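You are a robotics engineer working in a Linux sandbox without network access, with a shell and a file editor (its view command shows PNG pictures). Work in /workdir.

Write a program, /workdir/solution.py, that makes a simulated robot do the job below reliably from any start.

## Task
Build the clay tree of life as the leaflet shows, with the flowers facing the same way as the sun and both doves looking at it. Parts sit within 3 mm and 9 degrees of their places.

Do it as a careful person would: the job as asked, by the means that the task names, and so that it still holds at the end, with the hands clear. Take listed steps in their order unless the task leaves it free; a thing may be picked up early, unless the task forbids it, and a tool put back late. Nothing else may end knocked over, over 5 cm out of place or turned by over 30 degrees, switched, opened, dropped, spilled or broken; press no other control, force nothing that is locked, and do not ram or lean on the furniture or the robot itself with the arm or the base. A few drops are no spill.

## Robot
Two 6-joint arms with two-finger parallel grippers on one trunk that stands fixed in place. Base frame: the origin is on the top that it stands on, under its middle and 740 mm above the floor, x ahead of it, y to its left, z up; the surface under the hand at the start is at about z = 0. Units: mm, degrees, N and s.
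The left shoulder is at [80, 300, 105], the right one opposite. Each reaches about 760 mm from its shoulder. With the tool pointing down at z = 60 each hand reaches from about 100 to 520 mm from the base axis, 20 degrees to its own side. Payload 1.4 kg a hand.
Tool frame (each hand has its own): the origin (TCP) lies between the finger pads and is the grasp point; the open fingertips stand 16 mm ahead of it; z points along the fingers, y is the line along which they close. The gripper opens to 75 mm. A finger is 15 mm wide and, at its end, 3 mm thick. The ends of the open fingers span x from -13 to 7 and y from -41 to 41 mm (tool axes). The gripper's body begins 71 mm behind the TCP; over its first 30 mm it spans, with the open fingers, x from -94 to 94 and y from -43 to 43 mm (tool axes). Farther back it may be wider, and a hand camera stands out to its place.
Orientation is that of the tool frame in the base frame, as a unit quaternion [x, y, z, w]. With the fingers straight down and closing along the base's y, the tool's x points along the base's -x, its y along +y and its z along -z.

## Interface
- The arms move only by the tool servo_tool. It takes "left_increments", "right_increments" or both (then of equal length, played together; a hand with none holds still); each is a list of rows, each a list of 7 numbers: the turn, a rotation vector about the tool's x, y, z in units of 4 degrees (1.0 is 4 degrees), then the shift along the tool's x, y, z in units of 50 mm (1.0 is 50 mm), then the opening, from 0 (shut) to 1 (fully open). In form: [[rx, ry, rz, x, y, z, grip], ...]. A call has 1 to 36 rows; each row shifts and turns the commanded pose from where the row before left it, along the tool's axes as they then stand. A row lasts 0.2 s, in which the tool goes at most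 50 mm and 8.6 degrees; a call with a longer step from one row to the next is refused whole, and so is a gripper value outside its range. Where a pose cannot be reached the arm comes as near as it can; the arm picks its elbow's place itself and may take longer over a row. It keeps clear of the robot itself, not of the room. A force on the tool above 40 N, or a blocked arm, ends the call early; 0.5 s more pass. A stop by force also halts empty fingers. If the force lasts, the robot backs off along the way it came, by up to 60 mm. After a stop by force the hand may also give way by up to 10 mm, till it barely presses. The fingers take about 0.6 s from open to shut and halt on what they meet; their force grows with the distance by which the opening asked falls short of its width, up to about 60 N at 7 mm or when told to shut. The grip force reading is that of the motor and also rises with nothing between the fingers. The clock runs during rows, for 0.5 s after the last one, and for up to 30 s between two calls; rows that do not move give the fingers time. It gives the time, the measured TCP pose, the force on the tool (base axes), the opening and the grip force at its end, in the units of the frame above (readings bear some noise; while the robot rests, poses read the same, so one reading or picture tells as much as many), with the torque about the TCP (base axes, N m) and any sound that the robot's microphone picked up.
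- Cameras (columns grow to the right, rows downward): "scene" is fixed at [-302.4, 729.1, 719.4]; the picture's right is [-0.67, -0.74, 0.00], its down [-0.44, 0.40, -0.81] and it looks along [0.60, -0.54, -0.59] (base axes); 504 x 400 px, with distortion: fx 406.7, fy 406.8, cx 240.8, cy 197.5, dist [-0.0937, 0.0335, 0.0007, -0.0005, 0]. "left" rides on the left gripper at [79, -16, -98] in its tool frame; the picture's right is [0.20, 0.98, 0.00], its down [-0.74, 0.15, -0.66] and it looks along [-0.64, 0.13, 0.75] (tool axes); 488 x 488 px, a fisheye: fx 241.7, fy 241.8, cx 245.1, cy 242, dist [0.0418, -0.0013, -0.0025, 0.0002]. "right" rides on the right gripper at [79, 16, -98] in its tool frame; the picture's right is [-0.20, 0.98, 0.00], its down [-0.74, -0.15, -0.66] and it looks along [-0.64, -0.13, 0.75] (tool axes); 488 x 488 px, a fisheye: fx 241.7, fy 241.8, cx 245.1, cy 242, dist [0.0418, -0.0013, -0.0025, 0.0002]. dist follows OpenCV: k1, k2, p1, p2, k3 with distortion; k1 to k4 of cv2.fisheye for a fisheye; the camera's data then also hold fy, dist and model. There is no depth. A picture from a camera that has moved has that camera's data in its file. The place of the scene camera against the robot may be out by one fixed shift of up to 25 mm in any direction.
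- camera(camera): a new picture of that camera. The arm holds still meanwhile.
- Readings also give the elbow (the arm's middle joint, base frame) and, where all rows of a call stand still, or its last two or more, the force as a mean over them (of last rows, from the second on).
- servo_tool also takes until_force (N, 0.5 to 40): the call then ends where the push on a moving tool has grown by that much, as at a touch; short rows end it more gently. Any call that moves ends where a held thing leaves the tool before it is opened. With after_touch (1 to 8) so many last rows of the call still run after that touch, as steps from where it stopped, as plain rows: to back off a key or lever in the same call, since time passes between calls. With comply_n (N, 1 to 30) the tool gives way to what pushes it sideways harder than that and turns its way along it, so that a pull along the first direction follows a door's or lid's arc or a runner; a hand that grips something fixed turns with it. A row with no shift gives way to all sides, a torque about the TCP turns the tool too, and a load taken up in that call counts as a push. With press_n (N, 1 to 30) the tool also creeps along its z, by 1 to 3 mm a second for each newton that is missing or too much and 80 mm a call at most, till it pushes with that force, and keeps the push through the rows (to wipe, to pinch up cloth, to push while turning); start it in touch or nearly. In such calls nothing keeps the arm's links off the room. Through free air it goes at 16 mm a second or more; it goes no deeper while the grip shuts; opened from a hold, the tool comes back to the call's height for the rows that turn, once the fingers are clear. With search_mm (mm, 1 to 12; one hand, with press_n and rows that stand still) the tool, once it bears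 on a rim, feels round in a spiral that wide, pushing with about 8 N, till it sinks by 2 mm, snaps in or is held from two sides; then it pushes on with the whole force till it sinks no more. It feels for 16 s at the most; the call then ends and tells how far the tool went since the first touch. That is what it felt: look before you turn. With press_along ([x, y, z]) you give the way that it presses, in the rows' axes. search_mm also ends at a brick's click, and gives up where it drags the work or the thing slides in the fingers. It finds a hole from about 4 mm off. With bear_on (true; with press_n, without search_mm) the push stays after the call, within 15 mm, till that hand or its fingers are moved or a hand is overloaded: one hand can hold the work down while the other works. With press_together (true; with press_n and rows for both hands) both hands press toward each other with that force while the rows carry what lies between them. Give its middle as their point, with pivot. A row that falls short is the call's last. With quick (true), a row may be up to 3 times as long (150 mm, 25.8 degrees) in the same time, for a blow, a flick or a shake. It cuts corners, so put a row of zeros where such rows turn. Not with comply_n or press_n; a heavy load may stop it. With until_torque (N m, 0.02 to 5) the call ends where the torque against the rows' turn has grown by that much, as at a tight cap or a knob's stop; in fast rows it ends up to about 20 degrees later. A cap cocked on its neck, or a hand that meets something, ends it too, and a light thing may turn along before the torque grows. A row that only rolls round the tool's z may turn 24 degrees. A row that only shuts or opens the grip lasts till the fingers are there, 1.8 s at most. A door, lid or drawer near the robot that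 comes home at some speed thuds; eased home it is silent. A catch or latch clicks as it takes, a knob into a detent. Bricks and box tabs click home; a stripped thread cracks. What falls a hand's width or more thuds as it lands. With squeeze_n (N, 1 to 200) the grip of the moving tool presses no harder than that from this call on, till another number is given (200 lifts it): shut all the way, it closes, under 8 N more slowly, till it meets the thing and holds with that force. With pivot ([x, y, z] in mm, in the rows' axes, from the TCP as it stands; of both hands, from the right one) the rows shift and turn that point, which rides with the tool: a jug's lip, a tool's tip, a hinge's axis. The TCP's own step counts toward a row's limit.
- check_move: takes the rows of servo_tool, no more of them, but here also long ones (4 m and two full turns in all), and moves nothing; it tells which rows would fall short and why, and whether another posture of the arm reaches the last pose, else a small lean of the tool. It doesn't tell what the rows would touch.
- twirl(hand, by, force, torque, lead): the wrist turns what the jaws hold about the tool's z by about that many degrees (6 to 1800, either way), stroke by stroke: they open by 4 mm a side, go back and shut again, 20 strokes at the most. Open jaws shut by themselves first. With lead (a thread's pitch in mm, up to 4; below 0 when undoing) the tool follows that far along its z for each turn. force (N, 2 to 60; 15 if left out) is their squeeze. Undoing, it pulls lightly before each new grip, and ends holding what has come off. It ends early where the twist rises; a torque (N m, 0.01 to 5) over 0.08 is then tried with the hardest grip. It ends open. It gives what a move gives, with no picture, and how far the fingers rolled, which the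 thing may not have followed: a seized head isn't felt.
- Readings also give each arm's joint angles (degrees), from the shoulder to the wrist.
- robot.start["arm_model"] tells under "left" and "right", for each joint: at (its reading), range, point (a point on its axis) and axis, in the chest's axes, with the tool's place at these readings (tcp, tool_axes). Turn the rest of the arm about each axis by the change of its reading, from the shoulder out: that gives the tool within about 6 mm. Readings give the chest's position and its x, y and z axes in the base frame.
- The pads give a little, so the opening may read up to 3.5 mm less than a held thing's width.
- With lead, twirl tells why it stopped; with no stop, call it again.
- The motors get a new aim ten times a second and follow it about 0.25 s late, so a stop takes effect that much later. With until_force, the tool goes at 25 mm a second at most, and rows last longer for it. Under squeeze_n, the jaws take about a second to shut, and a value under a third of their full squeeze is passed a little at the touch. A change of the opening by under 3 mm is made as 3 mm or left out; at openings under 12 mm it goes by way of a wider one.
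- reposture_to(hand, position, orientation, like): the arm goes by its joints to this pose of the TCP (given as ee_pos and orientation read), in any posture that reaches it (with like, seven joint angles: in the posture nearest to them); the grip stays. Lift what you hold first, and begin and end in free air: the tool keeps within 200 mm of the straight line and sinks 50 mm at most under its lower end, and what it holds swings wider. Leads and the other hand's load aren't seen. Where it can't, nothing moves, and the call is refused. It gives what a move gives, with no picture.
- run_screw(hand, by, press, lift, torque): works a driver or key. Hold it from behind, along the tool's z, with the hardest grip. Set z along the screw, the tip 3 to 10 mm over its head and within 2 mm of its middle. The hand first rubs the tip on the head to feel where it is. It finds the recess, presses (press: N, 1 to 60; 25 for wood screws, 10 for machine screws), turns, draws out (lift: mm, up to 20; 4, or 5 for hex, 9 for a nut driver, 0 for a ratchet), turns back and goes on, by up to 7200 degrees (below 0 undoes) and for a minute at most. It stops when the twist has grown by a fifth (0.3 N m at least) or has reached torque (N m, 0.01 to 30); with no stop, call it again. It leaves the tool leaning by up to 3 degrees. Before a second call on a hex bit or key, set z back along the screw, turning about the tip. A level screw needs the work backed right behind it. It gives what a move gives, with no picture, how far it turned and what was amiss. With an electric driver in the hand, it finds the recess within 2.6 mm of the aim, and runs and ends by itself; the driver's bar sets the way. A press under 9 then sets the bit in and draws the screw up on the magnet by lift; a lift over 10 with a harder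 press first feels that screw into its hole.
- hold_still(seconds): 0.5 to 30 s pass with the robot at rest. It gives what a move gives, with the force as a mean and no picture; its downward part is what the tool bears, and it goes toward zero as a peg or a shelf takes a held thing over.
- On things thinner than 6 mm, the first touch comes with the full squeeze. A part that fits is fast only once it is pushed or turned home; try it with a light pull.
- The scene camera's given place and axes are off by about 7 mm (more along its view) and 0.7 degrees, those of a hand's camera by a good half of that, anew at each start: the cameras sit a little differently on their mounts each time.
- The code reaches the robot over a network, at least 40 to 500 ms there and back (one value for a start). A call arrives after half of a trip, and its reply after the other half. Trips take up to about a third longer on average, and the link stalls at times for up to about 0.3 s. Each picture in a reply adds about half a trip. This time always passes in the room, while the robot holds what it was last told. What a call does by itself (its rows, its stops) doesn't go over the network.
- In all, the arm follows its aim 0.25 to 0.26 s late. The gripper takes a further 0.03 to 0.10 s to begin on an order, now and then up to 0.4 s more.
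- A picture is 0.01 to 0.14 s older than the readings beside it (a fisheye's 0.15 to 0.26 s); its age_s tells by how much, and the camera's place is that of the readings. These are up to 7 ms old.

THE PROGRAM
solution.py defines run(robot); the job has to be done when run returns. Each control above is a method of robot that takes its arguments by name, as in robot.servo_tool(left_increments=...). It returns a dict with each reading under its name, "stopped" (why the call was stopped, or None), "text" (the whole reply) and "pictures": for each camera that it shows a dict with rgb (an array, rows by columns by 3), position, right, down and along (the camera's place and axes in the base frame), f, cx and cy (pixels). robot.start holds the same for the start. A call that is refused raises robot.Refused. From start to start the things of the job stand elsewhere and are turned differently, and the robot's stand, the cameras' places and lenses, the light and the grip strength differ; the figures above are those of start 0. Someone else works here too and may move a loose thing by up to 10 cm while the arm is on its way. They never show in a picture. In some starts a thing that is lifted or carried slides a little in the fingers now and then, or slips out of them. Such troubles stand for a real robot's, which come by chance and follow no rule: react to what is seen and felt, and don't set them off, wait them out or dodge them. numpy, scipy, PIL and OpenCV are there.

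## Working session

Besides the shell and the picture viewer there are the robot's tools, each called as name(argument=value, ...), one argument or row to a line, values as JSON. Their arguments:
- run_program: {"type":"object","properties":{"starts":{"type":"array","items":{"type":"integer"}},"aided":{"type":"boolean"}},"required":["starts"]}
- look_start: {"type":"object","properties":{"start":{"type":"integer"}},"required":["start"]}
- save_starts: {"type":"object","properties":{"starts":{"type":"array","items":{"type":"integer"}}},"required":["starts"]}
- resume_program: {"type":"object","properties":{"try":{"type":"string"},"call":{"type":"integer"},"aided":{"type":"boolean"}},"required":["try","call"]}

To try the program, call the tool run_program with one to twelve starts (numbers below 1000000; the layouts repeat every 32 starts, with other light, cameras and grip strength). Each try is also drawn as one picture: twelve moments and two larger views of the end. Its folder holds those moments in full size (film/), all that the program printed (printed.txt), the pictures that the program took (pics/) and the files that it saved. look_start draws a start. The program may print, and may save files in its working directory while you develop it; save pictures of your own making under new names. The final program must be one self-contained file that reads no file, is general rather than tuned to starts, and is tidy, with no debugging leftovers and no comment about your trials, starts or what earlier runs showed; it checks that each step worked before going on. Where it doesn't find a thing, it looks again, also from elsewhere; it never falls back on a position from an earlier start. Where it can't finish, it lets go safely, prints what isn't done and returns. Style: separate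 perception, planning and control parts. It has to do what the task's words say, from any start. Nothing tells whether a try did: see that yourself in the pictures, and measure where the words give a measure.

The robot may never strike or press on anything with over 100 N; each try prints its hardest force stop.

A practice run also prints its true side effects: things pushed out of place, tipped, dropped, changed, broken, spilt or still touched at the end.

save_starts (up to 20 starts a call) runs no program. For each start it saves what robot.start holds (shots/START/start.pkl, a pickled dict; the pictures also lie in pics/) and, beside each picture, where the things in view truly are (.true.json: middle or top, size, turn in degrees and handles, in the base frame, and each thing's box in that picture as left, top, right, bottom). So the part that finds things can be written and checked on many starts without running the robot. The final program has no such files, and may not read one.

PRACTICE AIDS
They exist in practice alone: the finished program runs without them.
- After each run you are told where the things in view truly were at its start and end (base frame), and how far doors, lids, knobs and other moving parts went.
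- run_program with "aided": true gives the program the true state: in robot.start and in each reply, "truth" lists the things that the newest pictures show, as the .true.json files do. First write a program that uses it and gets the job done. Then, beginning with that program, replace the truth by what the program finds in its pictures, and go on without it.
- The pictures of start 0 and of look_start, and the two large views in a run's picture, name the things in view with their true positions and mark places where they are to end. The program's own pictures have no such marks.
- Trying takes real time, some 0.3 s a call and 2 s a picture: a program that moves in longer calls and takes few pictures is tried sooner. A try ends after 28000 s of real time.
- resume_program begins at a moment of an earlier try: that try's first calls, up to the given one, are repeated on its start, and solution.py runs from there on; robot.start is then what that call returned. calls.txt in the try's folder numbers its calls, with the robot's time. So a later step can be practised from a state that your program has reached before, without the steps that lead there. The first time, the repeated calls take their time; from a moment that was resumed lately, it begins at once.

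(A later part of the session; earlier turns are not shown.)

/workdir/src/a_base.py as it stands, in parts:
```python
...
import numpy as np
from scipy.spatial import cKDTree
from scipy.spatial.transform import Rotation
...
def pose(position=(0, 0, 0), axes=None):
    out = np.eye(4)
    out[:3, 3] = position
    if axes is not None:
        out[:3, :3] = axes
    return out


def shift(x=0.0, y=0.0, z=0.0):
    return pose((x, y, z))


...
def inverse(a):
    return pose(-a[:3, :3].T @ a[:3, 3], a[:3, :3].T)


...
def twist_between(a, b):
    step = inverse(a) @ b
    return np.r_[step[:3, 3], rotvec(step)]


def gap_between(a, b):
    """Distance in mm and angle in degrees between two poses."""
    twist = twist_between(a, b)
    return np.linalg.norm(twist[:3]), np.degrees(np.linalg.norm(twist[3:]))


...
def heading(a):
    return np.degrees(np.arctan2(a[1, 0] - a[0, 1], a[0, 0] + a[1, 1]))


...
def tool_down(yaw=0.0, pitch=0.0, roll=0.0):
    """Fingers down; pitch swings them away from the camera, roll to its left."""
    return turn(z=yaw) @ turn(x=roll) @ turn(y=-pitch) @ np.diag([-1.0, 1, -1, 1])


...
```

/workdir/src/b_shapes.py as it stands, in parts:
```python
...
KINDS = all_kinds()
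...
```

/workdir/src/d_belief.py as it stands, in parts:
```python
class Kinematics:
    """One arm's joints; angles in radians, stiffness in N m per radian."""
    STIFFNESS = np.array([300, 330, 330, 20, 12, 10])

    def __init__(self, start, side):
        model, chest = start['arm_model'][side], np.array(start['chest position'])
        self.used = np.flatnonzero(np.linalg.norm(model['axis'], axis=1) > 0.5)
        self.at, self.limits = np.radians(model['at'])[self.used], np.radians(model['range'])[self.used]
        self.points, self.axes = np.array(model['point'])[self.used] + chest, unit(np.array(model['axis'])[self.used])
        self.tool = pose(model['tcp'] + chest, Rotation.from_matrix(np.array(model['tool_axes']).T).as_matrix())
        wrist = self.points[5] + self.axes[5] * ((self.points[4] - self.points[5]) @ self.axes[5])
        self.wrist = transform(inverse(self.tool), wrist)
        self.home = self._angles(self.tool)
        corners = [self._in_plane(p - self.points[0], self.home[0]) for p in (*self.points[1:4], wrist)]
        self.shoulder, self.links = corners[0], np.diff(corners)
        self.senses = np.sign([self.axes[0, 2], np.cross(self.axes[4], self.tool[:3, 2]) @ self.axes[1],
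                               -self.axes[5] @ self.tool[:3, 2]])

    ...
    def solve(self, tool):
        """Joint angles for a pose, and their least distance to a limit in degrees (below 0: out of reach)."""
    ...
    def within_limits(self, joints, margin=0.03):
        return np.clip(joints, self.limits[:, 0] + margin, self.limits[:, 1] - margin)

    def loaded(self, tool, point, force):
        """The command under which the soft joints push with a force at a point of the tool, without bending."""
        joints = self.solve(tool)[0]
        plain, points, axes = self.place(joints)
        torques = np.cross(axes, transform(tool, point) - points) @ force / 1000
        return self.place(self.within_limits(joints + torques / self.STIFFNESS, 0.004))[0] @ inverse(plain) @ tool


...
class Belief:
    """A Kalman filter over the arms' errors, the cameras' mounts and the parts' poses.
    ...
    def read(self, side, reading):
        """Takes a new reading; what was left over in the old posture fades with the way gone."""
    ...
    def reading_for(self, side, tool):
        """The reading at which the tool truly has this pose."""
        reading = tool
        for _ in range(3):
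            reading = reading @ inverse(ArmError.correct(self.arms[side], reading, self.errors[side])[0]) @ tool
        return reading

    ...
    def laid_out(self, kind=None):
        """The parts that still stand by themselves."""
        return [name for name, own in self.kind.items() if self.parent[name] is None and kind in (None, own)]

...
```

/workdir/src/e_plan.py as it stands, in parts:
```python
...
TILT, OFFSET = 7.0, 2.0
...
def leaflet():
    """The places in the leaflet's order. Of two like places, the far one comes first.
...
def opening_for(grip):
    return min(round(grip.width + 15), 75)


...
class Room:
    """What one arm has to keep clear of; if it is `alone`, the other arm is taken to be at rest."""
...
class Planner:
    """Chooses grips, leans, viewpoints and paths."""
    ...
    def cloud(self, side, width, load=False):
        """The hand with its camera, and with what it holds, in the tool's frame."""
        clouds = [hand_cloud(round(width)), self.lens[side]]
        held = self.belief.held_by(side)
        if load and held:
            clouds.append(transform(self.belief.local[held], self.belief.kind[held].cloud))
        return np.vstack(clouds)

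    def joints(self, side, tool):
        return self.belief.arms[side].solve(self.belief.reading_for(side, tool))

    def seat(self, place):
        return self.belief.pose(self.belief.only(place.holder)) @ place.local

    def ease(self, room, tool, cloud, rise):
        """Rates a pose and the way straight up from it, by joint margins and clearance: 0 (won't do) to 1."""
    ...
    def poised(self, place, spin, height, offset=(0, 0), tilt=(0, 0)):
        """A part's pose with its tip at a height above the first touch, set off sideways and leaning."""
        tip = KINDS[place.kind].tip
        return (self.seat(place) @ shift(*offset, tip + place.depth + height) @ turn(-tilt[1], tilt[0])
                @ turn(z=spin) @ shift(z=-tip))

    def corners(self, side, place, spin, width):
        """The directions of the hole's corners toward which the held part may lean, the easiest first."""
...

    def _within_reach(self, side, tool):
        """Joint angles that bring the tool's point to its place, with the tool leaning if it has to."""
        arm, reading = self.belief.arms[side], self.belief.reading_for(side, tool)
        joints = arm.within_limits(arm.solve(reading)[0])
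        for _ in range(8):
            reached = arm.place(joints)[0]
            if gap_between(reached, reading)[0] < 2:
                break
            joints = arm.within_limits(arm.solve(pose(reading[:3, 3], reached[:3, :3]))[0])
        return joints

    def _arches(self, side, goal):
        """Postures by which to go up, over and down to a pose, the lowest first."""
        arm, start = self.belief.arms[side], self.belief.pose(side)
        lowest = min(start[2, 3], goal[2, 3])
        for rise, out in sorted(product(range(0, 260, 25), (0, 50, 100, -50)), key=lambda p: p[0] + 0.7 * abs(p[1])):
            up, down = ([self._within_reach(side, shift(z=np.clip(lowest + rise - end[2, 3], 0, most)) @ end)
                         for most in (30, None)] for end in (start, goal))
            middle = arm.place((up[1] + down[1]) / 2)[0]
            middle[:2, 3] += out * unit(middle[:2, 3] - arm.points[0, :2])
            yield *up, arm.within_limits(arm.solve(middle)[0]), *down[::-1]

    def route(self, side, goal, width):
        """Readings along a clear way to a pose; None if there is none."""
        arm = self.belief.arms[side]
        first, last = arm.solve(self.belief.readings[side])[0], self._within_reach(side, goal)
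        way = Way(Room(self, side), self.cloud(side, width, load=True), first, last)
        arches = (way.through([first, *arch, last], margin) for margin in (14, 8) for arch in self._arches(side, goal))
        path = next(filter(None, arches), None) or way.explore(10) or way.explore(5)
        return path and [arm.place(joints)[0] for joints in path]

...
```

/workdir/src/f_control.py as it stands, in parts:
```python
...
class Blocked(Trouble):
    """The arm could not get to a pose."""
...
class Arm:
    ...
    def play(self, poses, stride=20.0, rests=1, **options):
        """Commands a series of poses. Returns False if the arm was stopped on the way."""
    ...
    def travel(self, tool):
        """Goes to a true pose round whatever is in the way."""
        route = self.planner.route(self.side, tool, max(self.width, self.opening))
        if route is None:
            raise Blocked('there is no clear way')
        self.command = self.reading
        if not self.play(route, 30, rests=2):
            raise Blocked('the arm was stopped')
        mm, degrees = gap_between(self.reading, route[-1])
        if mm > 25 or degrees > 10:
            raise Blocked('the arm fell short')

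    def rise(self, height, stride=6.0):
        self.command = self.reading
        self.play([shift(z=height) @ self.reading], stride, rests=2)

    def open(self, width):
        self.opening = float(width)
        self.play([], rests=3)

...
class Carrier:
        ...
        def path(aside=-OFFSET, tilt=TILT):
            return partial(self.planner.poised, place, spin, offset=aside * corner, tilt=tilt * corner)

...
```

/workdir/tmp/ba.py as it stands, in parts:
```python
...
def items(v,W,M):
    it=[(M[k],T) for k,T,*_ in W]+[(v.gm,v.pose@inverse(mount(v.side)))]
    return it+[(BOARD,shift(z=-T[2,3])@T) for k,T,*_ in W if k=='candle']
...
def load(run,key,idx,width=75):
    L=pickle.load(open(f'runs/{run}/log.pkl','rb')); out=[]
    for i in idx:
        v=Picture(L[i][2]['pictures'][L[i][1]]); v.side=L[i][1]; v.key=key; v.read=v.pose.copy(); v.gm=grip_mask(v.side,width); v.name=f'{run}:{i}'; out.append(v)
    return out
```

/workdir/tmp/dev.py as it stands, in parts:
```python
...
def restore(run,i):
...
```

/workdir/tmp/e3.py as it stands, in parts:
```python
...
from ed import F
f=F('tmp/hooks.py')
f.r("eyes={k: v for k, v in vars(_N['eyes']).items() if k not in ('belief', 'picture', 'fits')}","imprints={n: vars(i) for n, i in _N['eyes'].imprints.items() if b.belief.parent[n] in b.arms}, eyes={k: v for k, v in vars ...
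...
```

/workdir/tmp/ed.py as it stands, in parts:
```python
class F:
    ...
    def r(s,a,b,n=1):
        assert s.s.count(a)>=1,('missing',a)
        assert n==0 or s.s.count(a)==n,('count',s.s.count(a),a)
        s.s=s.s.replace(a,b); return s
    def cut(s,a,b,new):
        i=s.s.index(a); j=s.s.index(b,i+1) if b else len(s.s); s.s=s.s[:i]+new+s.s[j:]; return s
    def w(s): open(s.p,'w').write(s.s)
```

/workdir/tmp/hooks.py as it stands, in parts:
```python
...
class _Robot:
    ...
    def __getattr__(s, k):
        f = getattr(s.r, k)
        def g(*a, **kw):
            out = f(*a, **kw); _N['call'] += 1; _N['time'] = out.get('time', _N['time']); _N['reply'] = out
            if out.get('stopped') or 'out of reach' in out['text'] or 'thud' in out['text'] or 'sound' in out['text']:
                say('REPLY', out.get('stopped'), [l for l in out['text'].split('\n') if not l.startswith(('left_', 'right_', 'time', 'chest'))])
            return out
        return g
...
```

```bash
cd /workdir; grep -nE "FILL|PLAN|TROUBLE|REPLY|NOTE|PLACED|LEFT|survey|forget|found" runs/021_start7/log.txt | cut -c1-330
```

```text
3:116 FILL apple [-62.1   0.   32.9] time 0
4:116 PLAN apple 2 right [ 0  0 19] yaw 30 pitch 30 spin 0 score -1.15
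10:122 NOTE jolt None yellow flower 2 -0.3,-1.0,-0.0,0.0,-0.0,-0.1
13:124 NOTE jolt None yellow flower 2 -3.7,-1.4,-0.2,0.1,0.0,-1.7
43:147 LEFT 0.8 origin 0.1,0.0,0.8
48:150 PLACED apple 2 [ 0.2 -0.2  0.2] [-0.3  0.7 -0.2] holder [-0.  -0.  -0.6] 
49:150 FILL pink flower [ 0.  80.1 32.9] time 377.1
50:150 PLAN pink flower 2 left [ 0  0 23] yaw -90 pitch 25 spin 0 score -0.74
95:190 LEFT 1.3 origin -0.0,-0.5,0.9
100:193 PLACED pink flower 2 [-0.   0.2  0.4] [-1.8  0.1  0.3] holder [ 0.  -0.1 -0.3] 
101:193 FILL pink flower [  0.  -80.1  32.9] time 479.6
102:193 PLAN pink flower 1 right [ 0  0 23] yaw 90 pitch 25 spin 0 score -0.60
144:229 LEFT 1.1 origin -0.5,-0.6,1.6
149:232 PLACED pink flower 1 [-0.1 -0.1  0.2] [ 0.7 -0.1 -0.3] holder [ 0.1 -0.2 -0.2] 
150:232 FILL candle [  0.  123.2  33.3] time 565.9
151:232 PLAN candle 3 left [ 0  0 56] yaw -45 pitch 45 spin 0 score -0.71
204:280 LEFT -0.2 origin -0.3,1.0,0.3
209:283 PLACED candle 3 [-0.1 -0.1  0.2] [-0.3  0.   0.1] holder [ 0.1 -0.  -0.1] 
210:283 FILL candle [   0.  -123.2   33.3] time 681.6
211:283 PLAN candle 2 right [ 0  0 56] yaw 60 pitch 25 spin 0 score -0.20
261:326 LEFT 0.9 origin -0.1,-0.1,1.0
266:329 PLACED candle 2 [-0.1  0.1  0.1] [-0.1  0.3 -0.1] holder [ 0.2 -0.1  0. ] 
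267:329 FILL bead [ 0.   0.  60.2] time 787.5
268:329 PLAN bead 1 left [ 0  0 20] yaw -75 pitch -20 spin -90 score -2.08
326:381 LEFT -1.6 origin 0.8,0.3,1.3
331:384 PLACED bead 1 [ 0.2 -0.1  0.1] [ -0.5   0.6 -89.9] holder [ 0.1  0.3 -0.5] 
332:384 FILL teal bough [ 0.   0.  92.2] time 917.4
333:384 PLAN teal bough 1 left [31. 52. 27.] yaw -31 pitch 25 spin 0 score -0.15
382:426 LEFT 0.2 origin 0.3,-0.4,-0.2
387:429 PLACED teal bough 1 [-0.  -0.2 -0.1] [-0.1 -0.1 -0.2] holder [ 0.1  0.3 -0.4] 
388:429 FILL yellow flower [-31.1  52.1  32.9] time 1022.1
389:429 PLAN yellow flower 2 right [ 0  0 23] yaw 90 pitch 45 spin 0 score -1.02
436:470 LEFT 1.4 origin 0.2,1.1,1.0
441:473 PLACED yellow flower 2 [-0.1 -0.   0.9] [1.2 0.4 0.2] holder [-0.  -0.3 -0.2] 
442:473 FILL yellow flower [-31.1 -52.1  32.9] time 1123.2
443:473 PLAN yellow flower 1 right [ 0  0 23] yaw 90 pitch 25 spin 0 score -0.60
482:505 LEFT 0.9 origin 0.1,0.1,0.9
487:508 PLACED yellow flower 1 [ 0.  -0.1 -0.2] [1.4 0.4 0.4] holder [ 0.1 -0.3 -0.2] 
488:508 FILL blue flower [31.1 52.1 32.9] time 1198.1
489:508 PLAN blue flower 2 left [ 0  0 23] yaw -90 pitch 40 spin 0 score -1.18
536:549 LEFT 2.4 origin -0.1,-2.0,1.4
541:552 PLACED blue flower 2 [-0.2  0.1  0.8] [-0.2  0.1 -0.7] holder [-0.3  0.1 -0.1] 
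542:552 FILL blue flower [ 31.1 -52.1  32.9] time 1297.2
543:552 PLAN blue flower 1 right [ 0  0 23] yaw 90 pitch 30 spin 0 score -0.81
590:592 LEFT 1.6 origin -0.4,1.3,0.8
595:595 PLACED blue flower 1 [-0.2  0.   0.4] [-0.4  0.4  0.8] holder [ 0.1 -0.   0.2] 
596:595 FILL bead [  0.    0.  118.2] time 1389.4
597:595 PLAN bead 2 left [ 0  0 20] yaw -30 pitch 20 spin 0 score -0.80
643:635 LEFT 0.8 origin 1.0,-0.1,0.1
648:638 PLACED bead 2 [0.2 0.2 0.9] [-0.9 -1.5  0.1] holder [ 0.1  0.2 -0.2] 
649:638 FILL crown [  0.    0.  150.2] time 1493.6
650:638 PLAN crown 1 left [ 0.  0. 52.] yaw -0 pitch 30 spin 0 score -0.31
693:675 LEFT 0.7 origin 0.2,-0.3,0.5
698:678 PLACED crown 1 [ 0.2 -0.2  0.4] [-0.1  0.1 -0.4] holder [ 0.1  0.1 -0.2] 
699:678 FILL dove [ 0.  54.2 32.9] time 1589.8
700:678 PLAN dove 2 right [ 0 -1 19] yaw 90 pitch 50 spin 0 score -2.03
718:696 REPLY None ['right hand out of reach, approached as far as the arm can: row 6 (row 6: joint 3 at its end (1 is at the shoulder); short by 9.0 mm and 1.0 degrees)', "right joints allow a turn about the tool's z of: [10.0, 0.0]"]
720:696 TROUBLE in travel the arm was stopped
721:696 NOTE put_back
722:697 REPLY None ["right hand out of reach, approached as far as the arm can: row 3 (row 3: the arm can't take that pose from this posture; short by 5.0 mm and 0.0 degrees)", "right joints allow a turn about the tool's z of: [0.0, -80.0]"]
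726:698 REPLY None ['right hand out of reach, approached as far as the arm can: row 7 (row 7: joint 3, 4 at its end (1 is at the shoulder); short by 5.0 mm and 0.0 degrees)', "right joints allow a turn about the tool's z of: [0.0, 0.0]"]
728:698 TROUBLE in travel the arm was stopped
730:699 REPLY None ['right hand out of reach, approached as far as the arm can: row 3 (row 3: joint 3, 4 at its end (1 is at the shoulder); short by 6.0 mm and 0.0 degrees)', "right joints allow a turn about the tool's z of: [0.0, 0.0]"]
732:699 TROUBLE in travel the arm was stopped
733:700 REPLY None ["right joints allow a turn about the tool's z of: [0.0, 0.0]", 'heard: thud']
735:701 REPLY None ["right hand out of reach, approached as far as the arm can: row 2 (row 2: the arm can't take that pose from this posture; short by 3.0 mm and 0.0 degrees)", "right joints allow a turn about the tool's z of: [0.0, 0.0]"]
737:701 PLAN dove 2 right [ 0 -1 19] yaw 90 pitch 50 spin 0 score -3.64
742:704 TROUBLE in pick the dove was not where it had been
743:704 survey
746:706 forget dove 2
```

View /workdir/runs/021_start7/film.png

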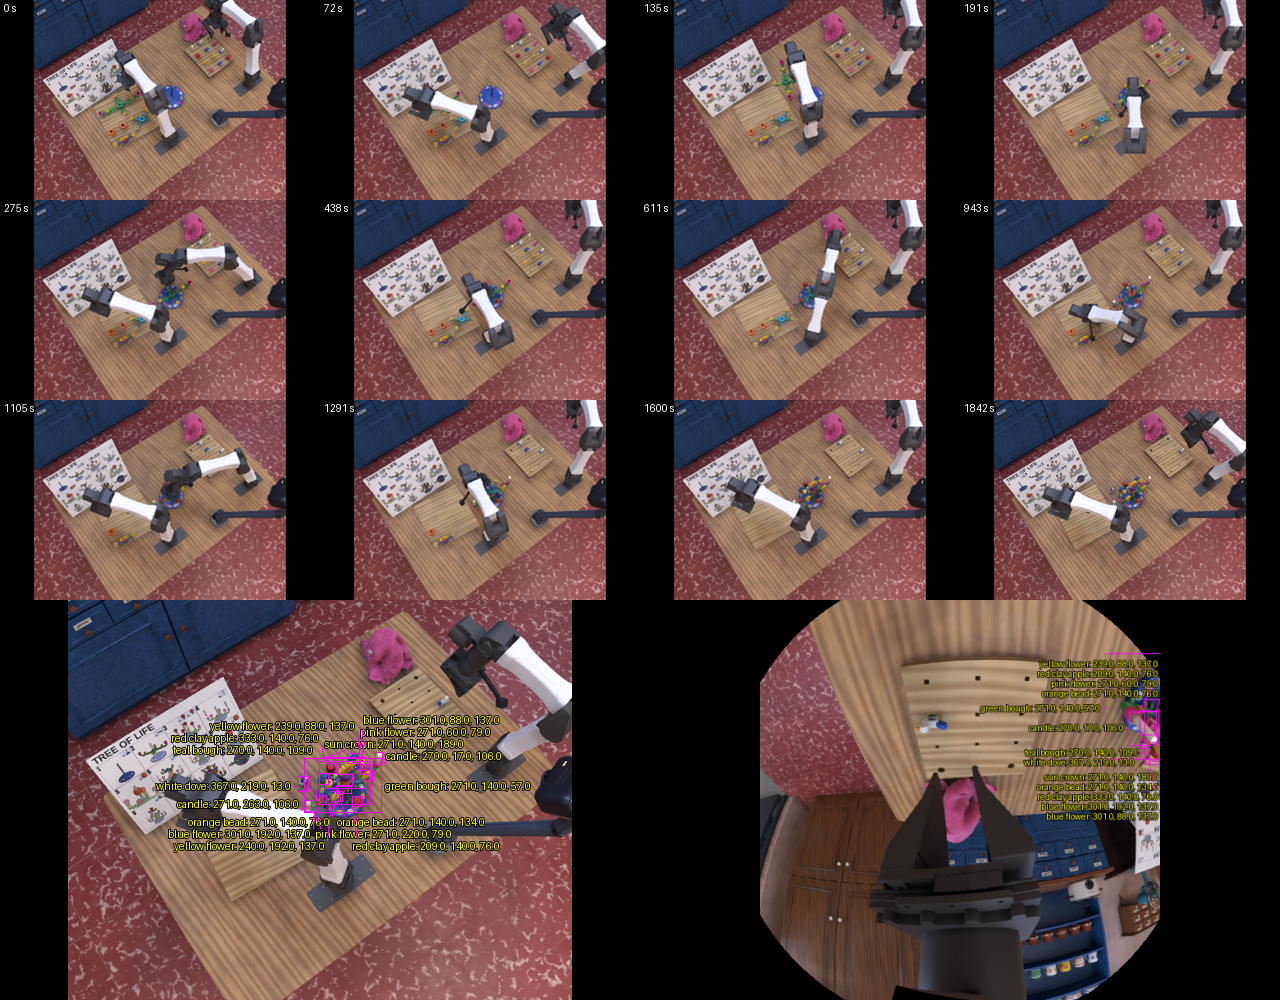

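```bash
cd /workdir; sed -n 699,745p runs/021_start7/log.txt | cut -c1-300; python - <<'E'
import pickle
s=pickle.load(open('runs/021_start7/start.pkl','rb'))
print(s['arm_model']['right'])
E
grep -n "^69[0-9]\|^70[0-3]" runs/021_start7/calls.txt | cut -c1-200; ls runs/021_start7
```

```text
678 FILL dove [ 0.  54.2 32.9] time 1589.8
678 PLAN dove 2 right [ 0 -1 19] yaw 90 pitch 50 spin 0 score -2.03
680    l 43 336.6,496.7,201.5 lag 1.9,-1.8,-1.6 F 1,0,0 w 65.0 
680 pick
682    r 21 443.6,-235.2,83.6 lag -1.5,4.8,0.3 F 0,0,0 w 26.3 
683 look 128 r do2:71/86  T[do2 6.0,-0.3,0.1 tilt 0/0.2 yaw 0.2] T[cr1 3.8,-1.1,-0.0 tilt 0/0.2 yaw 0.7]
684    r 1 443.3,-230.4,64.6 lag -1.2,0.2,-0.6 F 0,0,1 w 26.3 
685 look 129 r do2:68/87  T[do2 6.0,-0.4,0.1 tilt 0/0.2 yaw 0.1] T[cr1 3.9,-1.1,-0.0 tilt 0/0.2 yaw 0.7]
686    r 1 442.1,-228.8,43.9 lag -0.1,-1.3,0.1 F 0,0,1 w 26.3 
687    r 1 442.9,-229.5,43.7 lag -0.8,-0.8,0.2 F -2,0,-0 w 26.3 
688    r 1 441.6,-231.4,43.8 lag 0.5,1.1,0.2 F -1,1,1 w 26.3 
689    r 1 442.0,-229.3,43.6 lag 0.1,-1.0,0.4 F -1,-0,0 w 26.3 
690 look 130 r do2:69/83  T[do2 6.1,-0.4,0.1 tilt 0/0.2 yaw 0.0] T[cr1 3.8,-1.1,-0.0 tilt 0/0.2 yaw 0.6]
691    r 0 442.3,-229.8,43.6 lag -0.1,-0.5,0.2 F 0,1,-0 w 12.2 
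692 look 131 r fo1:49/65 do2:70/87 grbo1:75/80  
693    r 1 442.2,-229.7,73.8 lag -0.3,-0.1,1.8 F 0,0,-2 w 12.2 
694 look 132 r do2:75/92 inhand 12.0,-0.4,18.5 T[do2 6.3,-0.1,-0.3 tilt 0/0.7 yaw -0.0] T[cr1 3.8,-1.2,0.0 tilt 0/0.2 yaw 0.6]
694 plug
694 approach
696 REPLY None ['right hand out of reach, approached as far as the arm can: row 6 (row 6: joint 3 at its end (1 is at the shoulder); short by 9.0 mm and 1.0 degrees)', "right joints allow a turn about the tool's z of: [10.0, 0.0]"]
696    r 44 304.0,171.5,230.3 lag 0.0,0.0,0.0 F 0,1,-1 w 12.2 
696 TROUBLE in travel the arm was stopped
696 NOTE put_back
697 REPLY None ["right hand out of reach, approached as far as the arm can: row 3 (row 3: the arm can't take that pose from this posture; short by 5.0 mm and 0.0 degrees)", "right joints allow a turn about the tool's z of: [0.0, -80.0]"]
697    r 1 303.4,169.7,235.4 lag 0.0,0.0,0.0 F -1,-1,-1 w 12.2 
697 plug
697 approach
698 REPLY None ['right hand out of reach, approached as far as the arm can: row 7 (row 7: joint 3, 4 at its end (1 is at the shoulder); short by 5.0 mm and 0.0 degrees)', "right joints allow a turn about the tool's z of: [0.0, 0.0]"]
698    r 31 381.5,107.1,211.8 lag 0.0,0.0,0.0 F 2,2,2 w 12.2 
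698 TROUBLE in travel the arm was stopped
698 approach
699 REPLY None ['right hand out of reach, approached as far as the arm can: row 3 (row 3: joint 3, 4 at its end (1 is at the shoulder); short by 6.0 mm and 0.0 degrees)', "right joints allow a turn about the tool's z of: [0.0, 0.0]"]
699    r 27 401.6,87.1,200.1 lag 0.0,0.0,0.0 F 1,1,2 w 12.2 
699 TROUBLE in travel the arm was stopped
700 REPLY None ["right joints allow a turn about the tool's z of: [0.0, 0.0]", 'heard: thud']
700    r 0 401.0,88.2,198.3 lag 0.6,-1.1,1.9 F 0,-0,-2 w 26.0 
701 REPLY None ["right hand out of reach, approached as far as the arm can: row 2 (row 2: the arm can't take that pose from this posture; short by 3.0 mm and 0.0 degrees)", "right joints allow a turn about the tool's z of: [0.0, 0.0]"]
701    r 1 399.8,85.8,204.8 lag 0.0,0.0,0.0 F -0,-0,-2 w 26.0 
701 PLAN dove 2 right [ 0 -1 19] yaw 90 pitch 50 spin 0 score -3.64
701 pick
702    r 29 442.5,-228.8,80.9 lag -0.4,-1.7,3.1 F 2,1,1 w 26.0 
703 look 133 r absent ['dove 2']   T[do2 -172.0,239.8,74.1 tilt 0/0.2 yaw 0.3] T[cr1 3.7,-1.2,0.0 tilt 0/0.2 yaw 0.6]
704    r 1 442.9,-229.7,82.6 lag -0.3,1.1,1.4 F -0,0,-1 w 26.0 
704 TROUBLE in pick the dove was not where it had been
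704 survey
705    r 21 341.1,-300.3,215.3 lag -1.1,0.3,0.1 F 2,-0,1 w 26.0 
706 look 134 r absent ['dove 2'] ri:94/94 do1:84/93  
{'at': [0.22, 24.84, 0.0, 72.79, 82.11, 89.62, -0.25], 'range': [[-148.0, 173.0], [-88.0, 118.0], [0.0, 0.0], [2.0, 175.0], [-88.0, 88.0], [2.0, 178.0], [-118.0, 118.0]], 'point': [[60.0, -300.0, -40.9], [80.0, -299.9, 0.0], [80.0, -299.9, 0.0], [190.9, -299.5, 239.6], [441.7, -298.5, 266.5], [481.5, -298.4, 192.7], [442.2, -298.3, 157.2]], 'axis': [[0.0, 0.0, 1.0], [-0.0038, 1.0, 0.0], [0.0, 0.0, 0.0], [-0.0038, 1.0, 0.0], [-0.0038, 1.0, 0.0], [-1.0, -0.0038, -0.0045], [0.0045, 0.0066, -1.0]], 'slides': [False, False, False, False, False, False, False], 'tcp': [398.8, -297.8, 26.0], 'tool_axes': [[-1.0, -0.0081, -0.0045], [-0.0082, 0.9999, 0.0066], [0.0045, 0.0066, -1.0]]}
690:690 1625.4 s camera
691:691 1628.8 s servo_tool
692:692 1629.3 s camera
693:693 1633.0 s servo_tool
694:694 1633.5 s camera
695:695 1643.1 s servo_tool
696:696 1645.2 s servo_tool
697:697 1646.8 s servo_tool
698:698 1649.5 s servo_tool
699:699 1651.2 s servo_tool
700:700 1653.1 s servo_tool
701:701 1654.5 s servo_tool
702:702 1662.1 s servo_tool
703:703 1662.6 s camera
calls.txt
film
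film.png
log.txt
looks
pics
printed.txt
solution.py
start.pkl
state_116.pkl
state_150.pkl
state_193.pkl
state_232.pkl
state_283.pkl
state_329.pkl
state_384.pkl
state_429.pkl
state_473.pkl
state_508.pkl
state_552.pkl
state_595.pkl
state_638.pkl
state_678.pkl
```

```bash
cd /workdir; cat tmp/dev.py; cat tmp/t2.py; cat tmp/s.py; sed -n 1,48p runs/021_start7/log.txt | cut -c1-260
```

```text
import sys,pickle,time,json,glob,os
for f in sorted(glob.glob('/workdir/src/*.py')): exec(compile(open(f).read(),f,'exec'))
np.set_printoptions(precision=2,suppress=True,linewidth=170)
def rd(r,s): return pose(r[s+'_ee_pos'],Rotation.from_quat(r[s+'_orientation']).as_matrix())
def overlay(eyes,sc=2,gam=0.8):
    names,d=eyes.draw(eyes.belief); p=eyes.picture
    im=cv2.resize((255*(p.rgb[:,:,::-1]/255)**gam).astype(np.uint8),None,fx=sc,fy=sc,interpolation=cv2.INTER_CUBIC)
    for i,n in enumerate(names):
        c=d.contour(i,1.5 if sc>2 else 2.5)
        for q in p.pixels(transform(d.local[i],c.points)): cv2.circle(im,tuple(np.int32(((q+.5)*sc-.5)*16)),10 if sc<4 else 16,(0,255,0) if n in eyes.fits else (255,0,255),-1,cv2.LINE_AA,4)
    return im[::-1,::-1]
def grid(ims,c,f='/workdir/tmp/o.png'):
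    while len(ims)%c: ims.append(ims[0]*0)
    cv2.imwrite(f,np.vstack([np.hstack(ims[i:i+c]) for i in range(0,len(ims),c)]))
def short(n): return ''.join(w[:2] for w in n.split())
def restore(run,i):
    S,side,data,width,focus=pickle.load(open(f'/workdir/runs/{run}/looks/{i:03d}.pkl','rb'))
    s=int(run.split('start')[1]); f=f'/workdir/runs/{run}/start.pkl'
    st=pickle.load(open(f if os.path.exists(f) else f'/workdir/shots/{s}/start.pkl','rb'))
    arms={k:Kinematics(st,k) for k in('left','right')}
    B=Belief(arms,{k:np.eye(4) for k in arms}); B.__dict__.update(S['belief']); B.kind={n:KINDS[k] for n,k in S['kind'].items()}; B._frames={}
    E=Eyes(B); E.__dict__.update(S['eyes'])
    for n,v in S.get('imprints',{}).items(): E.imprints[n]=object.__new__(Imprint); vars(E.imprints[n]).update(v)
    return B,E,side,data,width,focus
def zoom(E,point,r=30,sc=8,raw=False):
    p=E.picture; names,d=E.draw(E.belief); c=np.int32(p.project(np.array(point,float))); c=np.clip(c,r,487-r)
    im=cv2.resize((255*(p.rgb[c[1]-r:c[1]+r,c[0]-r:c[0]+r,::-1]/255)**.8).astype(np.uint8),None,fx=sc,fy=sc,interpolation=cv2.INTER_CUBIC)
    if not raw:
      for i,n in enumerate(names):
        ct=d.contour(i,1.0); px=p.pixels(transform(d.local[i],ct.points))
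        if not len(px): continue
        off,sure,_=match_contour(p,ct,px,2)
        for q,o,w in zip(px,off,sure): cv2.circle(im,tuple(np.int32(((q-c+r+.5)*sc-.5)*16)),18,(0,255,0) if abs(o)<.9 and w>.3 else (0,0,255) if w>.3 else (0,0,0),-1,cv2.LINE_AA,4)
    return im[::-1,::-1].copy()
exec(open('tmp/dev.py').read())
def truth_belief(s):
    st=pickle.load(open(f'shots/{s}/start.pkl','rb')); T=json.load(open(f'shots/{s}/pics/000_left.true.json'))['things']
    arms={k:Kinematics(st,k) for k in('left','right')}; mounts={k:inverse(rd(st,k))@camera_pose(st['pictures'][k]) for k in arms}
    B=Belief(arms,mounts)
    for k in arms: B.read(k,rd(st,k))
    nm={'sun crown':'crown','orange bead':'bead','red clay apple':'apple','white dove':'dove'}; cnt={}
    def add(k,x,y,yaw):
        cnt[k]=cnt.get(k,0)+1; B.put(f'{k} {cnt[k]}',KINDS[k],None,shift(x,y,KINDS[k].rest)@turn(z=yaw if KINDS[k].period else 0),spread(1,1))
    for t in T: add(nm.get(t['name'],t['name']),*t['centre'][:2],t['yaw']+90)
    if cnt['dove']<2:
        a=[B.pose(n) for n in ('yellow flower 1','yellow flower 2')]; a.sort(key=lambda p:p[1,3]); p=a[0]@shift(0,-72); add('dove',p[0,3],p[1,3],heading(p))
    f={7:(265,115),19:(265,140)}.get(s,(220,90)); add('foot',*f,0)
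    return B
if __name__=='__main__':
  for s in eval(sys.argv[1]):
    B=truth_belief(s); P=Planner(B); P.note_table(); print('start',s)
    for pl in leaflet():
        t=time.time(); plan=P.choose(pl,B.laid_out(KINDS[pl.kind]))
        if plan is None: print(pl.kind,pl.local[:3,3],'NONE'); name=B.laid_out(KINDS[pl.kind])[0]
        else:
            name=plan.name; h=plan.hold
            print(pl.kind,pl.local[:2,3],plan.side,B.pose(name)[:2,3].round(),'yaw %.0f pitch %.0f'%(np.degrees(np.arctan2(-h[0,1],h[1,1])),np.degrees(np.arcsin(-h[2,0]))),'spin',plan.spin,np.round(plan.grip.point[:2]),'score %.2f  %.1fs'%(plan.score,time.time()-t))
        B.put(name,None,B.only(pl.holder),pl.local,spread(1,1))
import sys,re,glob
for pat in sys.argv[1:]:
  for d in sorted(glob.glob(f'/workdir/runs/{pat}*')):
    print('==',d.split('/')[-1]); cur=None
    def flush(c,n):
        if c: print(f"{c['n']:>4} {c['t']} | {n-c['n']} calls, tries {c['a']} Fmax {c['F']:.0f} | {' | '.join(c['x'])}")
    for l in open(d+'/log.txt'):
        m=re.match(r'(\d+) (.*)',l)
        if not m: print(l.rstrip()[:200]); continue
        n,t=int(m[1]),m[2]
        if t.startswith('FILL'): flush(cur,n); cur=dict(n=n,t=t[5:].split('[')[0].strip(),a=0,F=0,x=[])
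        elif cur is None:
            if 'TROUBLE' in t or 'REPLY' in t: print(l.rstrip()[:200])
        elif t.startswith('PLAN'): p=t.split('] ')[1].replace('yaw ','y').replace('pitch ','p').replace('spin ','s').replace('score ',''); cur['x'].append(('L ' if ' left ' in t else 'R ')+p)
        elif t in('dip','lower') and (t=='dip')==(cur['t'].split()[-1] in('apple','flower','candle','dove')): cur['a']+=1
        elif t.startswith('LEFT'): cur['x'].append(t.replace('origin ','@'))
        elif t.startswith('PLACED'): cur['x'].append(re.sub(r' +',' ',t[t.index('['):]).replace('[ ','[').replace(' ]',']'))
        elif t.startswith(('TROUBLE','REPLY','found','forget','NOTE')): cur['x'].append(t[:150])
        else:
            m=re.search(r' F (\S+),(\S+),(\S+) ',t)
            if m: cur['F']=max(cur['F'],sum(float(v)**2 for v in m.groups())**.5)
    flush(cur,n)
116 look 1 l le:60/72  
116 look 2 r ri:42/92  
116 FILL apple [-62.1   0.   32.9] time 0
116 PLAN apple 2 right [ 0  0 19] yaw 30 pitch 30 spin 0 score -1.15
116 pick
118    r 37 254.9,-300.1,86.0 lag -0.6,-1.0,-1.0 F 1,-1,0 w 43.9 
119 look 3 r ap2:96/95 grbo1:71/74  T[ap2 4.5,-0.6,0.2 tilt 0/0.0 yaw -0.2] T[grbo1 4.0,-1.3,-0.8 tilt 0/0.1 yaw 0.5]
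120    r 1 253.9,-302.8,64.9 lag 0.9,1.9,0.2 F -0,0,1 w 43.9 
121    r 1 255.0,-301.4,65.1 lag -0.5,0.6,-0.0 F 0,-0,0 w 43.9 
122 NOTE jolt None yellow flower 2 -0.3,-1.0,-0.0,0.0,-0.0,-0.1
122 look 4 r ap2:96/95 grbo1:81/81  T[ap2 4.5,-0.6,0.4 tilt 0/0.0 yaw -0.2] T[grbo1 4.1,-1.3,-0.9 tilt 0/0.1 yaw 0.5]
123    r 1 254.2,-300.3,45.6 lag 0.4,-0.5,-0.7 F 0,-0,0 w 43.9 
124 NOTE jolt None yellow flower 2 -3.7,-1.4,-0.2,0.1,0.0,-1.7
124 look 5 r ap2:96/91 grbo1:76/86  T[ap2 4.5,-0.6,0.3 tilt 0/0.1 yaw -0.2] T[grbo1 4.1,-1.3,-0.9 tilt 0/0.1 yaw 0.6]
125    r 0 254.5,-300.5,45.7 lag 0.0,-0.1,-0.4 F 1,-0,0 w 27.3 
126 look 6 r absent ['yellow flower 2'] ri:36/82 ap2:87/85 blfl2:72/88 fo1:78/80 grbo1:73/88 pifl2:74/88 blfl1:76/88 yefl1:68/84 do2:77/84 do1:84/88  
127    r 1 254.1,-299.5,77.4 lag 0.4,-0.8,-0.4 F 0,-0,-1 w 27.3 
128 look 7 r ap2:86/89 grbo1:76/83 inhand 7.8,-0.6,22.0 T[ap2 5.3,-1.1,-0.3 tilt 0/0.8 yaw 1.3] T[grbo1 4.1,-1.4,-0.9 tilt 0/0.1 yaw 0.5]
128 plug
128 approach
130    r 41 199.2,136.9,126.8 lag -0.4,1.6,1.0 F -0,-2,-1 w 27.3 tip 2.0,-0.4,24.0 lean -4.7,-4.8 yaw 0.3 
131 look 8 r ap2:85/88 grbo1:81/95 tip -0.1,2.3,25.2 lean -5.1,-5.4 yaw 0.4 inhand 7.7,-0.6,21.9 sd 0.8 T[ap2 4.0,-1.2,-0.5 tilt 7/7.3 yaw 1.2] T[grbo1 3.9,-1.3,-1.0 tilt 0/0.1 yaw 0.6]
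131 dip
131 line_up
132    r lag -0.2,0.0,-3.0 F -0,-2,-1 w 27.3 tip 1.9,1.2,8.4 lean -4.8,-5.0 yaw 0.0 
133    r lag -0.2,-0.2,0.0 F -0,-1,1 w 27.3 tip 2.0,1.4,5.4 lean -5.3,-4.8 yaw -0.3 
134 look 9 r ap2:81/89 grbo1:80/90 tip 1.3,2.1,5.5 lean -5.5,-5.0 yaw -0.7 inhand 7.6,-0.6,21.9 sd 0.8 T[ap2 4.6,-1.2,-0.8 tilt 7/7.4 yaw 1.3] T[grbo1 3.8,-1.3,-1.0 tilt 0/0.1 yaw 0.7]
134 lower
135    r lag -0.7,0.4,1.0 F 1,1,-0 w 27.3 tip 2.5,0.9,1.5 lean -5.1,-4.9 yaw -0.4 
136    r lag 0.1,0.2,-1.0 F -1,0,-0 w 27.3 tip 1.5,1.2,0.9 lean -5.1,-4.9 yaw -0.2 
137    r lag 1.0,-0.0,-1.2 F 1,0,0 w 27.3 tip 0.5,1.4,0.0 lean -4.9,-4.9 yaw -0.1 
138    r lag -2.0,-2.4,-0.9 F -0,-2,-0 w 27.3 tip 0.6,0.2,-3.6 lean -4.4,-4.2 yaw 0.1 
139    r lag -2.6,-3.1,-0.1 F 2,3,0 w 27.3 tip -0.5,-1.0,-7.9 lean -4.5,-4.2 yaw 0.1 
140    r lag -1.8,-1.8,-0.6 F 0,-2,-1 w 27.3 tip -0.6,-1.6,-11.3 lean -2.4,-1.9 yaw 0.0 
141    r lag -0.6,-0.9,-0.1 F 1,-3,-2 w 27.3 tip -0.6,-1.1,-13.6 lean -0.2,0.5 yaw -0.1 
141 push_home
142    r lag -2.8,-2.4,-3.2 F 0,0,6 w 27.3 tip 0.1,-1.1,-15.2 lean -0.2,0.3 yaw 0.0 
143    r lag -2.9,-2.4,-4.7 F 1,1,8 w 27.3 tip 0.1,-1.1,-15.3 lean -0.1,0.3 yaw 0.0 
144    r lag -5.4,-5.7,-8.2 F -0,-2,9 w 27.3 tip -0.3,-1.3,-16.5 lean -0.0,0.5 yaw 0.1 
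145    r lag -5.0,-5.8,-9.1 F -0,-2,10 w 27.3 tip -0.7,-1.2,-16.8 lean -0.0,0.5 yaw 0.2 
146    r lag -1.2,0.2,-2.3 F -1,-3,4 w 27.3 tip 1.0,-0.9,-15.2 lean -0.3,0.6 yaw 0.1 
147 look 10 r ap2:66/84 grbo1:83/90 tip -0.1,0.1,-12.9 lean 0.8,-0.1 yaw 0.2 inhand 7.5,-0.6,21.8 sd 0.8 T[ap2 4.2,-1.8,-0.5 tilt 0/0.6 yaw 1.7] T[grbo1 3.9,-1.6,-0.3 tilt 2/1.3 yaw -0.0]
147 LEFT 0.8 origin 0.1,0.0,0.8
147 release
148    r 0 198.8,142.3,88.5 lag 0.2,-0.9,-1.5 F 0,-2,1 w 44.2 tip -1.4,1.0,-13.8 lean 0.8,-0.1 yaw 0.4 
149    r 1 198.9,143.9,116.4 lag 0.2,-1.9,1.8 F 0,-1,-2 w 44.2 
150 look 11 r grbo1:83/88 ap2:90/96  T[ap2 3.1,-1.4,-0.2 tilt 0/0.8 yaw 1.3] T[grbo1 3.3,-1.4,-1.3 tilt 0/0.1 yaw 0.1]
150 PLACED apple 2 [ 0.2 -0.2  0.2] [-0.3  0.7 -0.2] holder [-0.  -0.  -0.6] 
```

```bash
cd /workdir; cat > tmp/t13.py <<'E'
exec(open('tmp/dev.py').read())
def load_state(run,call):
    S,step=pickle.load(open(f'runs/{run}/state_{call}.pkl','rb')); st=pickle.load(open(f'runs/{run}/start.pkl','rb'))
    arms={k:Kinematics(st,k) for k in('left','right')}
    B=Belief(arms,{k:np.eye(4) for k in arms}); B.__dict__.update(S['belief']); B.kind={n:KINDS[k] for n,k in S['kind'].items()}; B._frames={}
    P=Planner(B); vars(P).update(S['planner']); return B,P,leaflet()[step]
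if __name__=='__main__':
    B,P,place=load_state('021_start7',678)
    kind=KINDS['dove']; seat=P.seat(place); print(seat[:3,3],[ (n,B.pose(n)[:3,3],heading(B.pose(n))) for n in B.laid_out(kind)])
    grip=kind.grips[0]
    for side in B.arms:
      for name in B.laid_out(kind):
        room=Room(P,side,name,True); cloud=P.cloud(side,opening_for(grip))
        for yaw in (90,-90):
          for pitch in range(30,80,5):
            hold=shift(*grip.point)@tool_down(yaw,pitch)@shift(2,0,-grip.reach)
            a=P.ease(room,seat@hold,cloud,22); b=P.ease(room,B.pose(name)@hold,cloud,40)
            if a or (side=='left' and b): print(side,name,yaw,pitch,'%.2f %.2f'%(a,b),[ '%.1f'%P.joints(side,shift(z=z)@seat@hold)[1] for z in (0,22,40)],np.degrees(P.joints(side,shift(z=22)@seat@hold)[0]))
E
python tmp/t13.py
```

```text
[267.88 195.26 183.35] [('dove 1', array([ 319.68, -297.09,   21.93]), np.float64(1.0126038208556463)), ('dove 2', array([ 442.  , -222.91,   21.97]), np.float64(0.745764227782934))]
right dove 1 90 45 0.05 0.00 ['5.2', '0.6', '-3.3'] [ 62.97  37.83  38.22  60.02  71.4  -24.02]
right dove 1 90 50 0.51 0.00 ['12.0', '7.4', '3.5'] [ 62.23  29.91  54.43  46.84  69.28 -22.86]
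right dove 1 90 55 0.32 0.00 ['18.9', '14.3', '10.4'] [ 61.5   24.46  66.08  35.67  67.24 -21.44]
right dove 1 90 60 0.06 0.00 ['25.7', '21.2', '17.3'] [ 60.8   20.27  75.71  25.12  65.33 -19.74]
right dove 2 90 45 0.05 0.47 ['5.2', '0.6', '-3.3'] [ 62.97  37.83  38.22  60.02  71.4  -24.02]
right dove 2 90 50 0.51 0.48 ['12.0', '7.4', '3.5'] [ 62.23  29.91  54.43  46.84  69.28 -22.86]
right dove 2 90 55 0.32 0.48 ['18.9', '14.3', '10.4'] [ 61.5   24.46  66.08  35.67  67.24 -21.44]
right dove 2 90 60 0.06 0.41 ['25.7', '21.2', '17.3'] [ 60.8   20.27  75.71  25.12  65.33 -19.74]
```

```bash
cd /workdir; cat tmp/ed.py; cat > tmp/e1.py <<'E'
import sys; sys.path.insert(0,'/workdir/tmp')
from ed import F
F('src/a_base.py').r("from scipy.spatial import cKDTree","from scipy.optimize import least_squares\nfrom scipy.spatial import cKDTree").w()
f=F('src/d_belief.py')
f.r("""        self.senses = np.sign(""","""        self.limits[2, 0] = self.at[2] + np.angle(self.links[1] / self.links[0]) + self.LEAST_BEND
        self.senses = np.sign(""")
f.r("""    STIFFNESS = np.array([300, 330, 330, 20, 12, 10])
""","""    STIFFNESS = np.array([300, 330, 330, 20, 12, 10])
    LEAST_BEND = np.radians(22)
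""")
f.r("""    def loaded(self, tool""","""    def nearest(self, tool, margin):
        \"\"\"Joint angles that bring the tool's point to its place, with the tool leaning if it has to.\"\"\"
        wanted = self.solve(tool)[0]
        joints = self.within_limits(wanted, margin)
        if np.allclose(joints, wanted):
            return joints
        return least_squares(lambda angles: twist_between(self.place(angles)[0], tool) * np.repeat([1, 40], 3), joints,
                             bounds=(self.limits[:, 0] + 0.99 * margin, self.limits[:, 1] - 0.99 * margin), ftol=1e-3).x

    def loaded(self, tool""")
f.w()
f=F('src/e_plan.py')
f.cut("    def _within_reach(","    def _arches(","""    def _within_reach(self, side, tool, slack):
        return self.belief.arms[side].nearest(self.belief.reading_for(side, tool), slack)

""")
f.r("def _arches(self, side, goal):","def _arches(self, side, goal, slack):")
f.r("0, most)) @ end)\n","0, most)) @ end, slack)\n")
f.r("arm.within_limits(arm.solve(middle)[0]), *down","arm.within_limits(arm.solve(middle)[0], slack), *down")
f.r('''    def route(self, side, goal, width):
        """Readings along a clear way to a pose; None if there is none."""''','''    def route(self, side, goal, width, slack):
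        """Readings along a clear way to a pose, with some slack to the joints' limits; None if there is none."""''')
f.r("self._within_reach(side, goal)\n","self._within_reach(side, goal, slack)\n")
f.r("for arch in self._arches(side, goal))","for arch in self._arches(side, goal, slack))")
f.w()
f=F('src/f_control.py')
f.cut("        route = self.planner.route(","    def rise(","""        for slack in (0.03, 0.08, 0.16):
            route = self.planner.route(self.side, tool, max(self.width, self.opening), slack)
            if route is None:
                raise Blocked('there is no clear way')
            self.command = self.reading
            if self.play(route, 30, rests=2) and np.all(np.less(gap_between(self.reading, route[-1]), (25, 10))):
                return
        raise Blocked('the arm fell short')

""")
f.w()
F('tmp/hooks.py').r("        f = getattr(s.r, k)\n","        f = getattr(s.r, k)\n        if k == 'Refused': return f\n").w()
E
python tmp/e1.py; cat >> tmp/t13.py <<'E'
    print(np.degrees(B.arms['right'].limits))
    B,E,side,data,width,focus=restore('021_start7',132); P=Planner(B); vars(P).update(pickle.load(open('runs/021_start7/looks/132.pkl','rb'))[0]['planner'])
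    cs=P.corners('right',place,0,12); print(cs)
    goal=P.poised(place,0,25,-OFFSET*cs[0],TILT*cs[0])@inverse(B.local['dove 2'])
    t=time.time(); r=P.route('right',goal,12,0.03); print(time.time()-t)
    for p in r: print(p[:3,3],np.degrees(B.arms['right'].solve(p)[0]))
    print(gap_between(B.reading_for('right',goal),r[-1]))
E
python tmp/t13.py | tail -62
```

```text
class F:
    def __init__(s,p): s.p='/workdir/src/'+p if '/' not in p else '/workdir/'+p; s.s=open(s.p).read()
    def r(s,a,b,n=1):
        assert s.s.count(a)>=1,('missing',a)
        assert n==0 or s.s.count(a)==n,('count',s.s.count(a),a)
        s.s=s.s.replace(a,b); return s
    def cut(s,a,b,new):
        i=s.s.index(a); j=s.s.index(b,i+1) if b else len(s.s); s.s=s.s[:i]+new+s.s[j:]; return s
    def w(s): open(s.p,'w').write(s.s)
[267.88 195.26 183.35] [('dove 1', array([ 319.68, -297.09,   21.93]), np.float64(1.0126038208556463)), ('dove 2', array([ 442.  , -222.91,   21.97]), np.float64(0.745764227782934))]
right dove 1 90 45 0.05 0.00 ['5.2', '0.6', '-19.1'] [ 62.97  37.83  38.22  60.02  71.4  -24.02]
right dove 1 90 50 0.51 0.00 ['12.0', '7.4', '3.5'] [ 62.23  29.91  54.43  46.84  69.28 -22.86]
right dove 1 90 55 0.32 0.00 ['18.9', '14.3', '10.4'] [ 61.5   24.46  66.08  35.67  67.24 -21.44]
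right dove 1 90 60 0.06 0.00 ['25.7', '21.2', '17.3'] [ 60.8   20.27  75.71  25.12  65.33 -19.74]
right dove 2 90 45 0.05 0.47 ['5.2', '0.6', '-19.1'] [ 62.97  37.83  38.22  60.02  71.4  -24.02]
right dove 2 90 50 0.51 0.48 ['12.0', '7.4', '3.5'] [ 62.23  29.91  54.43  46.84  69.28 -22.86]
right dove 2 90 55 0.32 0.48 ['18.9', '14.3', '10.4'] [ 61.5   24.46  66.08  35.67  67.24 -21.44]
right dove 2 90 60 0.06 0.41 ['25.7', '21.2', '17.3'] [ 60.8   20.27  75.71  25.12  65.33 -19.74]
[[-148.    173.  ]
 [ -88.    118.  ]
 [  35.75  175.  ]
 [ -88.     88.  ]
 [   2.    178.  ]
 [-118.    118.  ]]
[array([-0.71,  0.71])]
1.2438480854034424
[ 451.57 -223.39   81.97] [  -3.27   28.63   84.34   71.84   40.34 -101.94]
[ 451.58 -223.36   91.97] [  -3.26   28.3    82.54   73.97   40.34 -101.93]
[ 451.24 -223.3   102.02] [  -3.26   27.97   80.74   76.09   40.34 -101.93]
[ 452.57 -223.3   115.96] [  -3.24   27.42   78.36   78.13   40.34 -101.25]
[ 453.22 -223.26  129.96] [  -3.22   26.86   75.97   80.17   40.34 -100.58]
[ 453.21 -223.17  143.95] [ -3.2   26.3   73.59  82.22  40.34 -99.91]
[ 452.52 -223.05  157.93] [ -3.17  25.74  71.21  84.26  40.34 -99.23]
[ 451.17 -222.88  171.84] [ -3.15  25.19  68.83  86.3   40.34 -98.56]
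[ 452.79 -211.45  171.99] [ -1.04  25.54  67.85  85.46  41.44 -96.29]
[ 454.15 -199.78  172.28] [  1.08  25.9   66.87  84.62  42.55 -94.02]
[ 455.22 -187.87  172.73] [  3.2   26.25  65.89  83.78  43.65 -91.74]
[ 455.99 -175.72  173.33] [  5.32  26.6   64.91  82.94  44.75 -89.47]
[ 456.42 -163.35  174.08] [  7.43  26.96  63.93  82.11  45.86 -87.2 ]
[ 456.5  -150.74  174.99] [  9.55  27.31  62.95  81.27  46.96 -84.92]
[ 456.2  -137.9   176.04] [ 11.67  27.67  61.97  80.43  48.06 -82.65]
[ 455.5  -124.85  177.25] [ 13.79  28.02  60.99  79.59  49.17 -80.38]
[ 454.38 -111.6   178.6 ] [ 15.91  28.38  60.    78.75  50.27 -78.1 ]
[452.81 -98.15 180.11] [ 18.02  28.73  59.02  77.91  51.37 -75.83]
[450.77 -84.52 181.77] [ 20.14  29.08  58.04  77.07  52.48 -73.55]
[448.23 -70.73 183.57] [ 22.26  29.44  57.06  76.24  53.58 -71.28]
[445.19 -56.8  185.53] [ 24.38  29.79  56.08  75.4   54.68 -69.01]
[441.61 -42.74 187.62] [ 26.49  30.15  55.1   74.56  55.79 -66.73]
[437.48 -28.58 189.87] [ 28.61  30.5   54.12  73.72  56.89 -64.46]
[432.78 -14.34 192.25] [ 30.73  30.86  53.14  72.88  57.99 -62.19]
[427.5   -0.04 194.77] [ 32.85  31.21  52.16  72.04  59.1  -59.91]
[421.62  14.28 197.44] [ 34.96  31.56  51.18  71.2   60.2  -57.64]
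[415.12  28.61 200.24] [ 37.08  31.92  50.2   70.37  61.3  -55.37]
[408.    42.9  203.18] [ 39.2   32.27  49.22  69.53  62.41 -53.09]
[400.25  57.14 206.26] [ 41.32  32.63  48.24  68.69  63.51 -50.82]
[391.85  71.28 209.47] [ 43.44  32.98  47.26  67.85  64.61 -48.55]
[382.81  85.3  212.82] [ 45.55  33.34  46.28  67.01  65.72 -46.27]
[373.11  99.15 216.3 ] [ 47.67  33.69  45.3   66.17  66.82 -44.  ]
[362.76 112.82 219.91] [ 49.79  34.04  44.32  65.33  67.92 -41.73]
[351.76 126.27 223.65] [ 51.91  34.4   43.33  64.49  69.02 -39.45]
[340.11 139.45 227.53] [ 54.02  34.75  42.35  63.66  70.13 -37.18]
[327.81 152.33 231.53] [ 56.14  35.11  41.37  62.82  71.23 -34.91]
[314.87 164.88 235.67] [ 58.26  35.46  40.39  61.98  72.33 -32.63]
[301.31 177.07 239.94] [ 60.38  35.82  39.41  61.14  73.44 -30.36]
[287.12 188.85 244.33] [ 62.49  36.17  38.43  60.3   74.54 -28.09]
[272.32 200.19 248.86] [ 64.61  36.53  37.45  59.46  75.64 -25.81]
(np.float64(0.10039176244207874), np.float64(0.8829499715981594))
```

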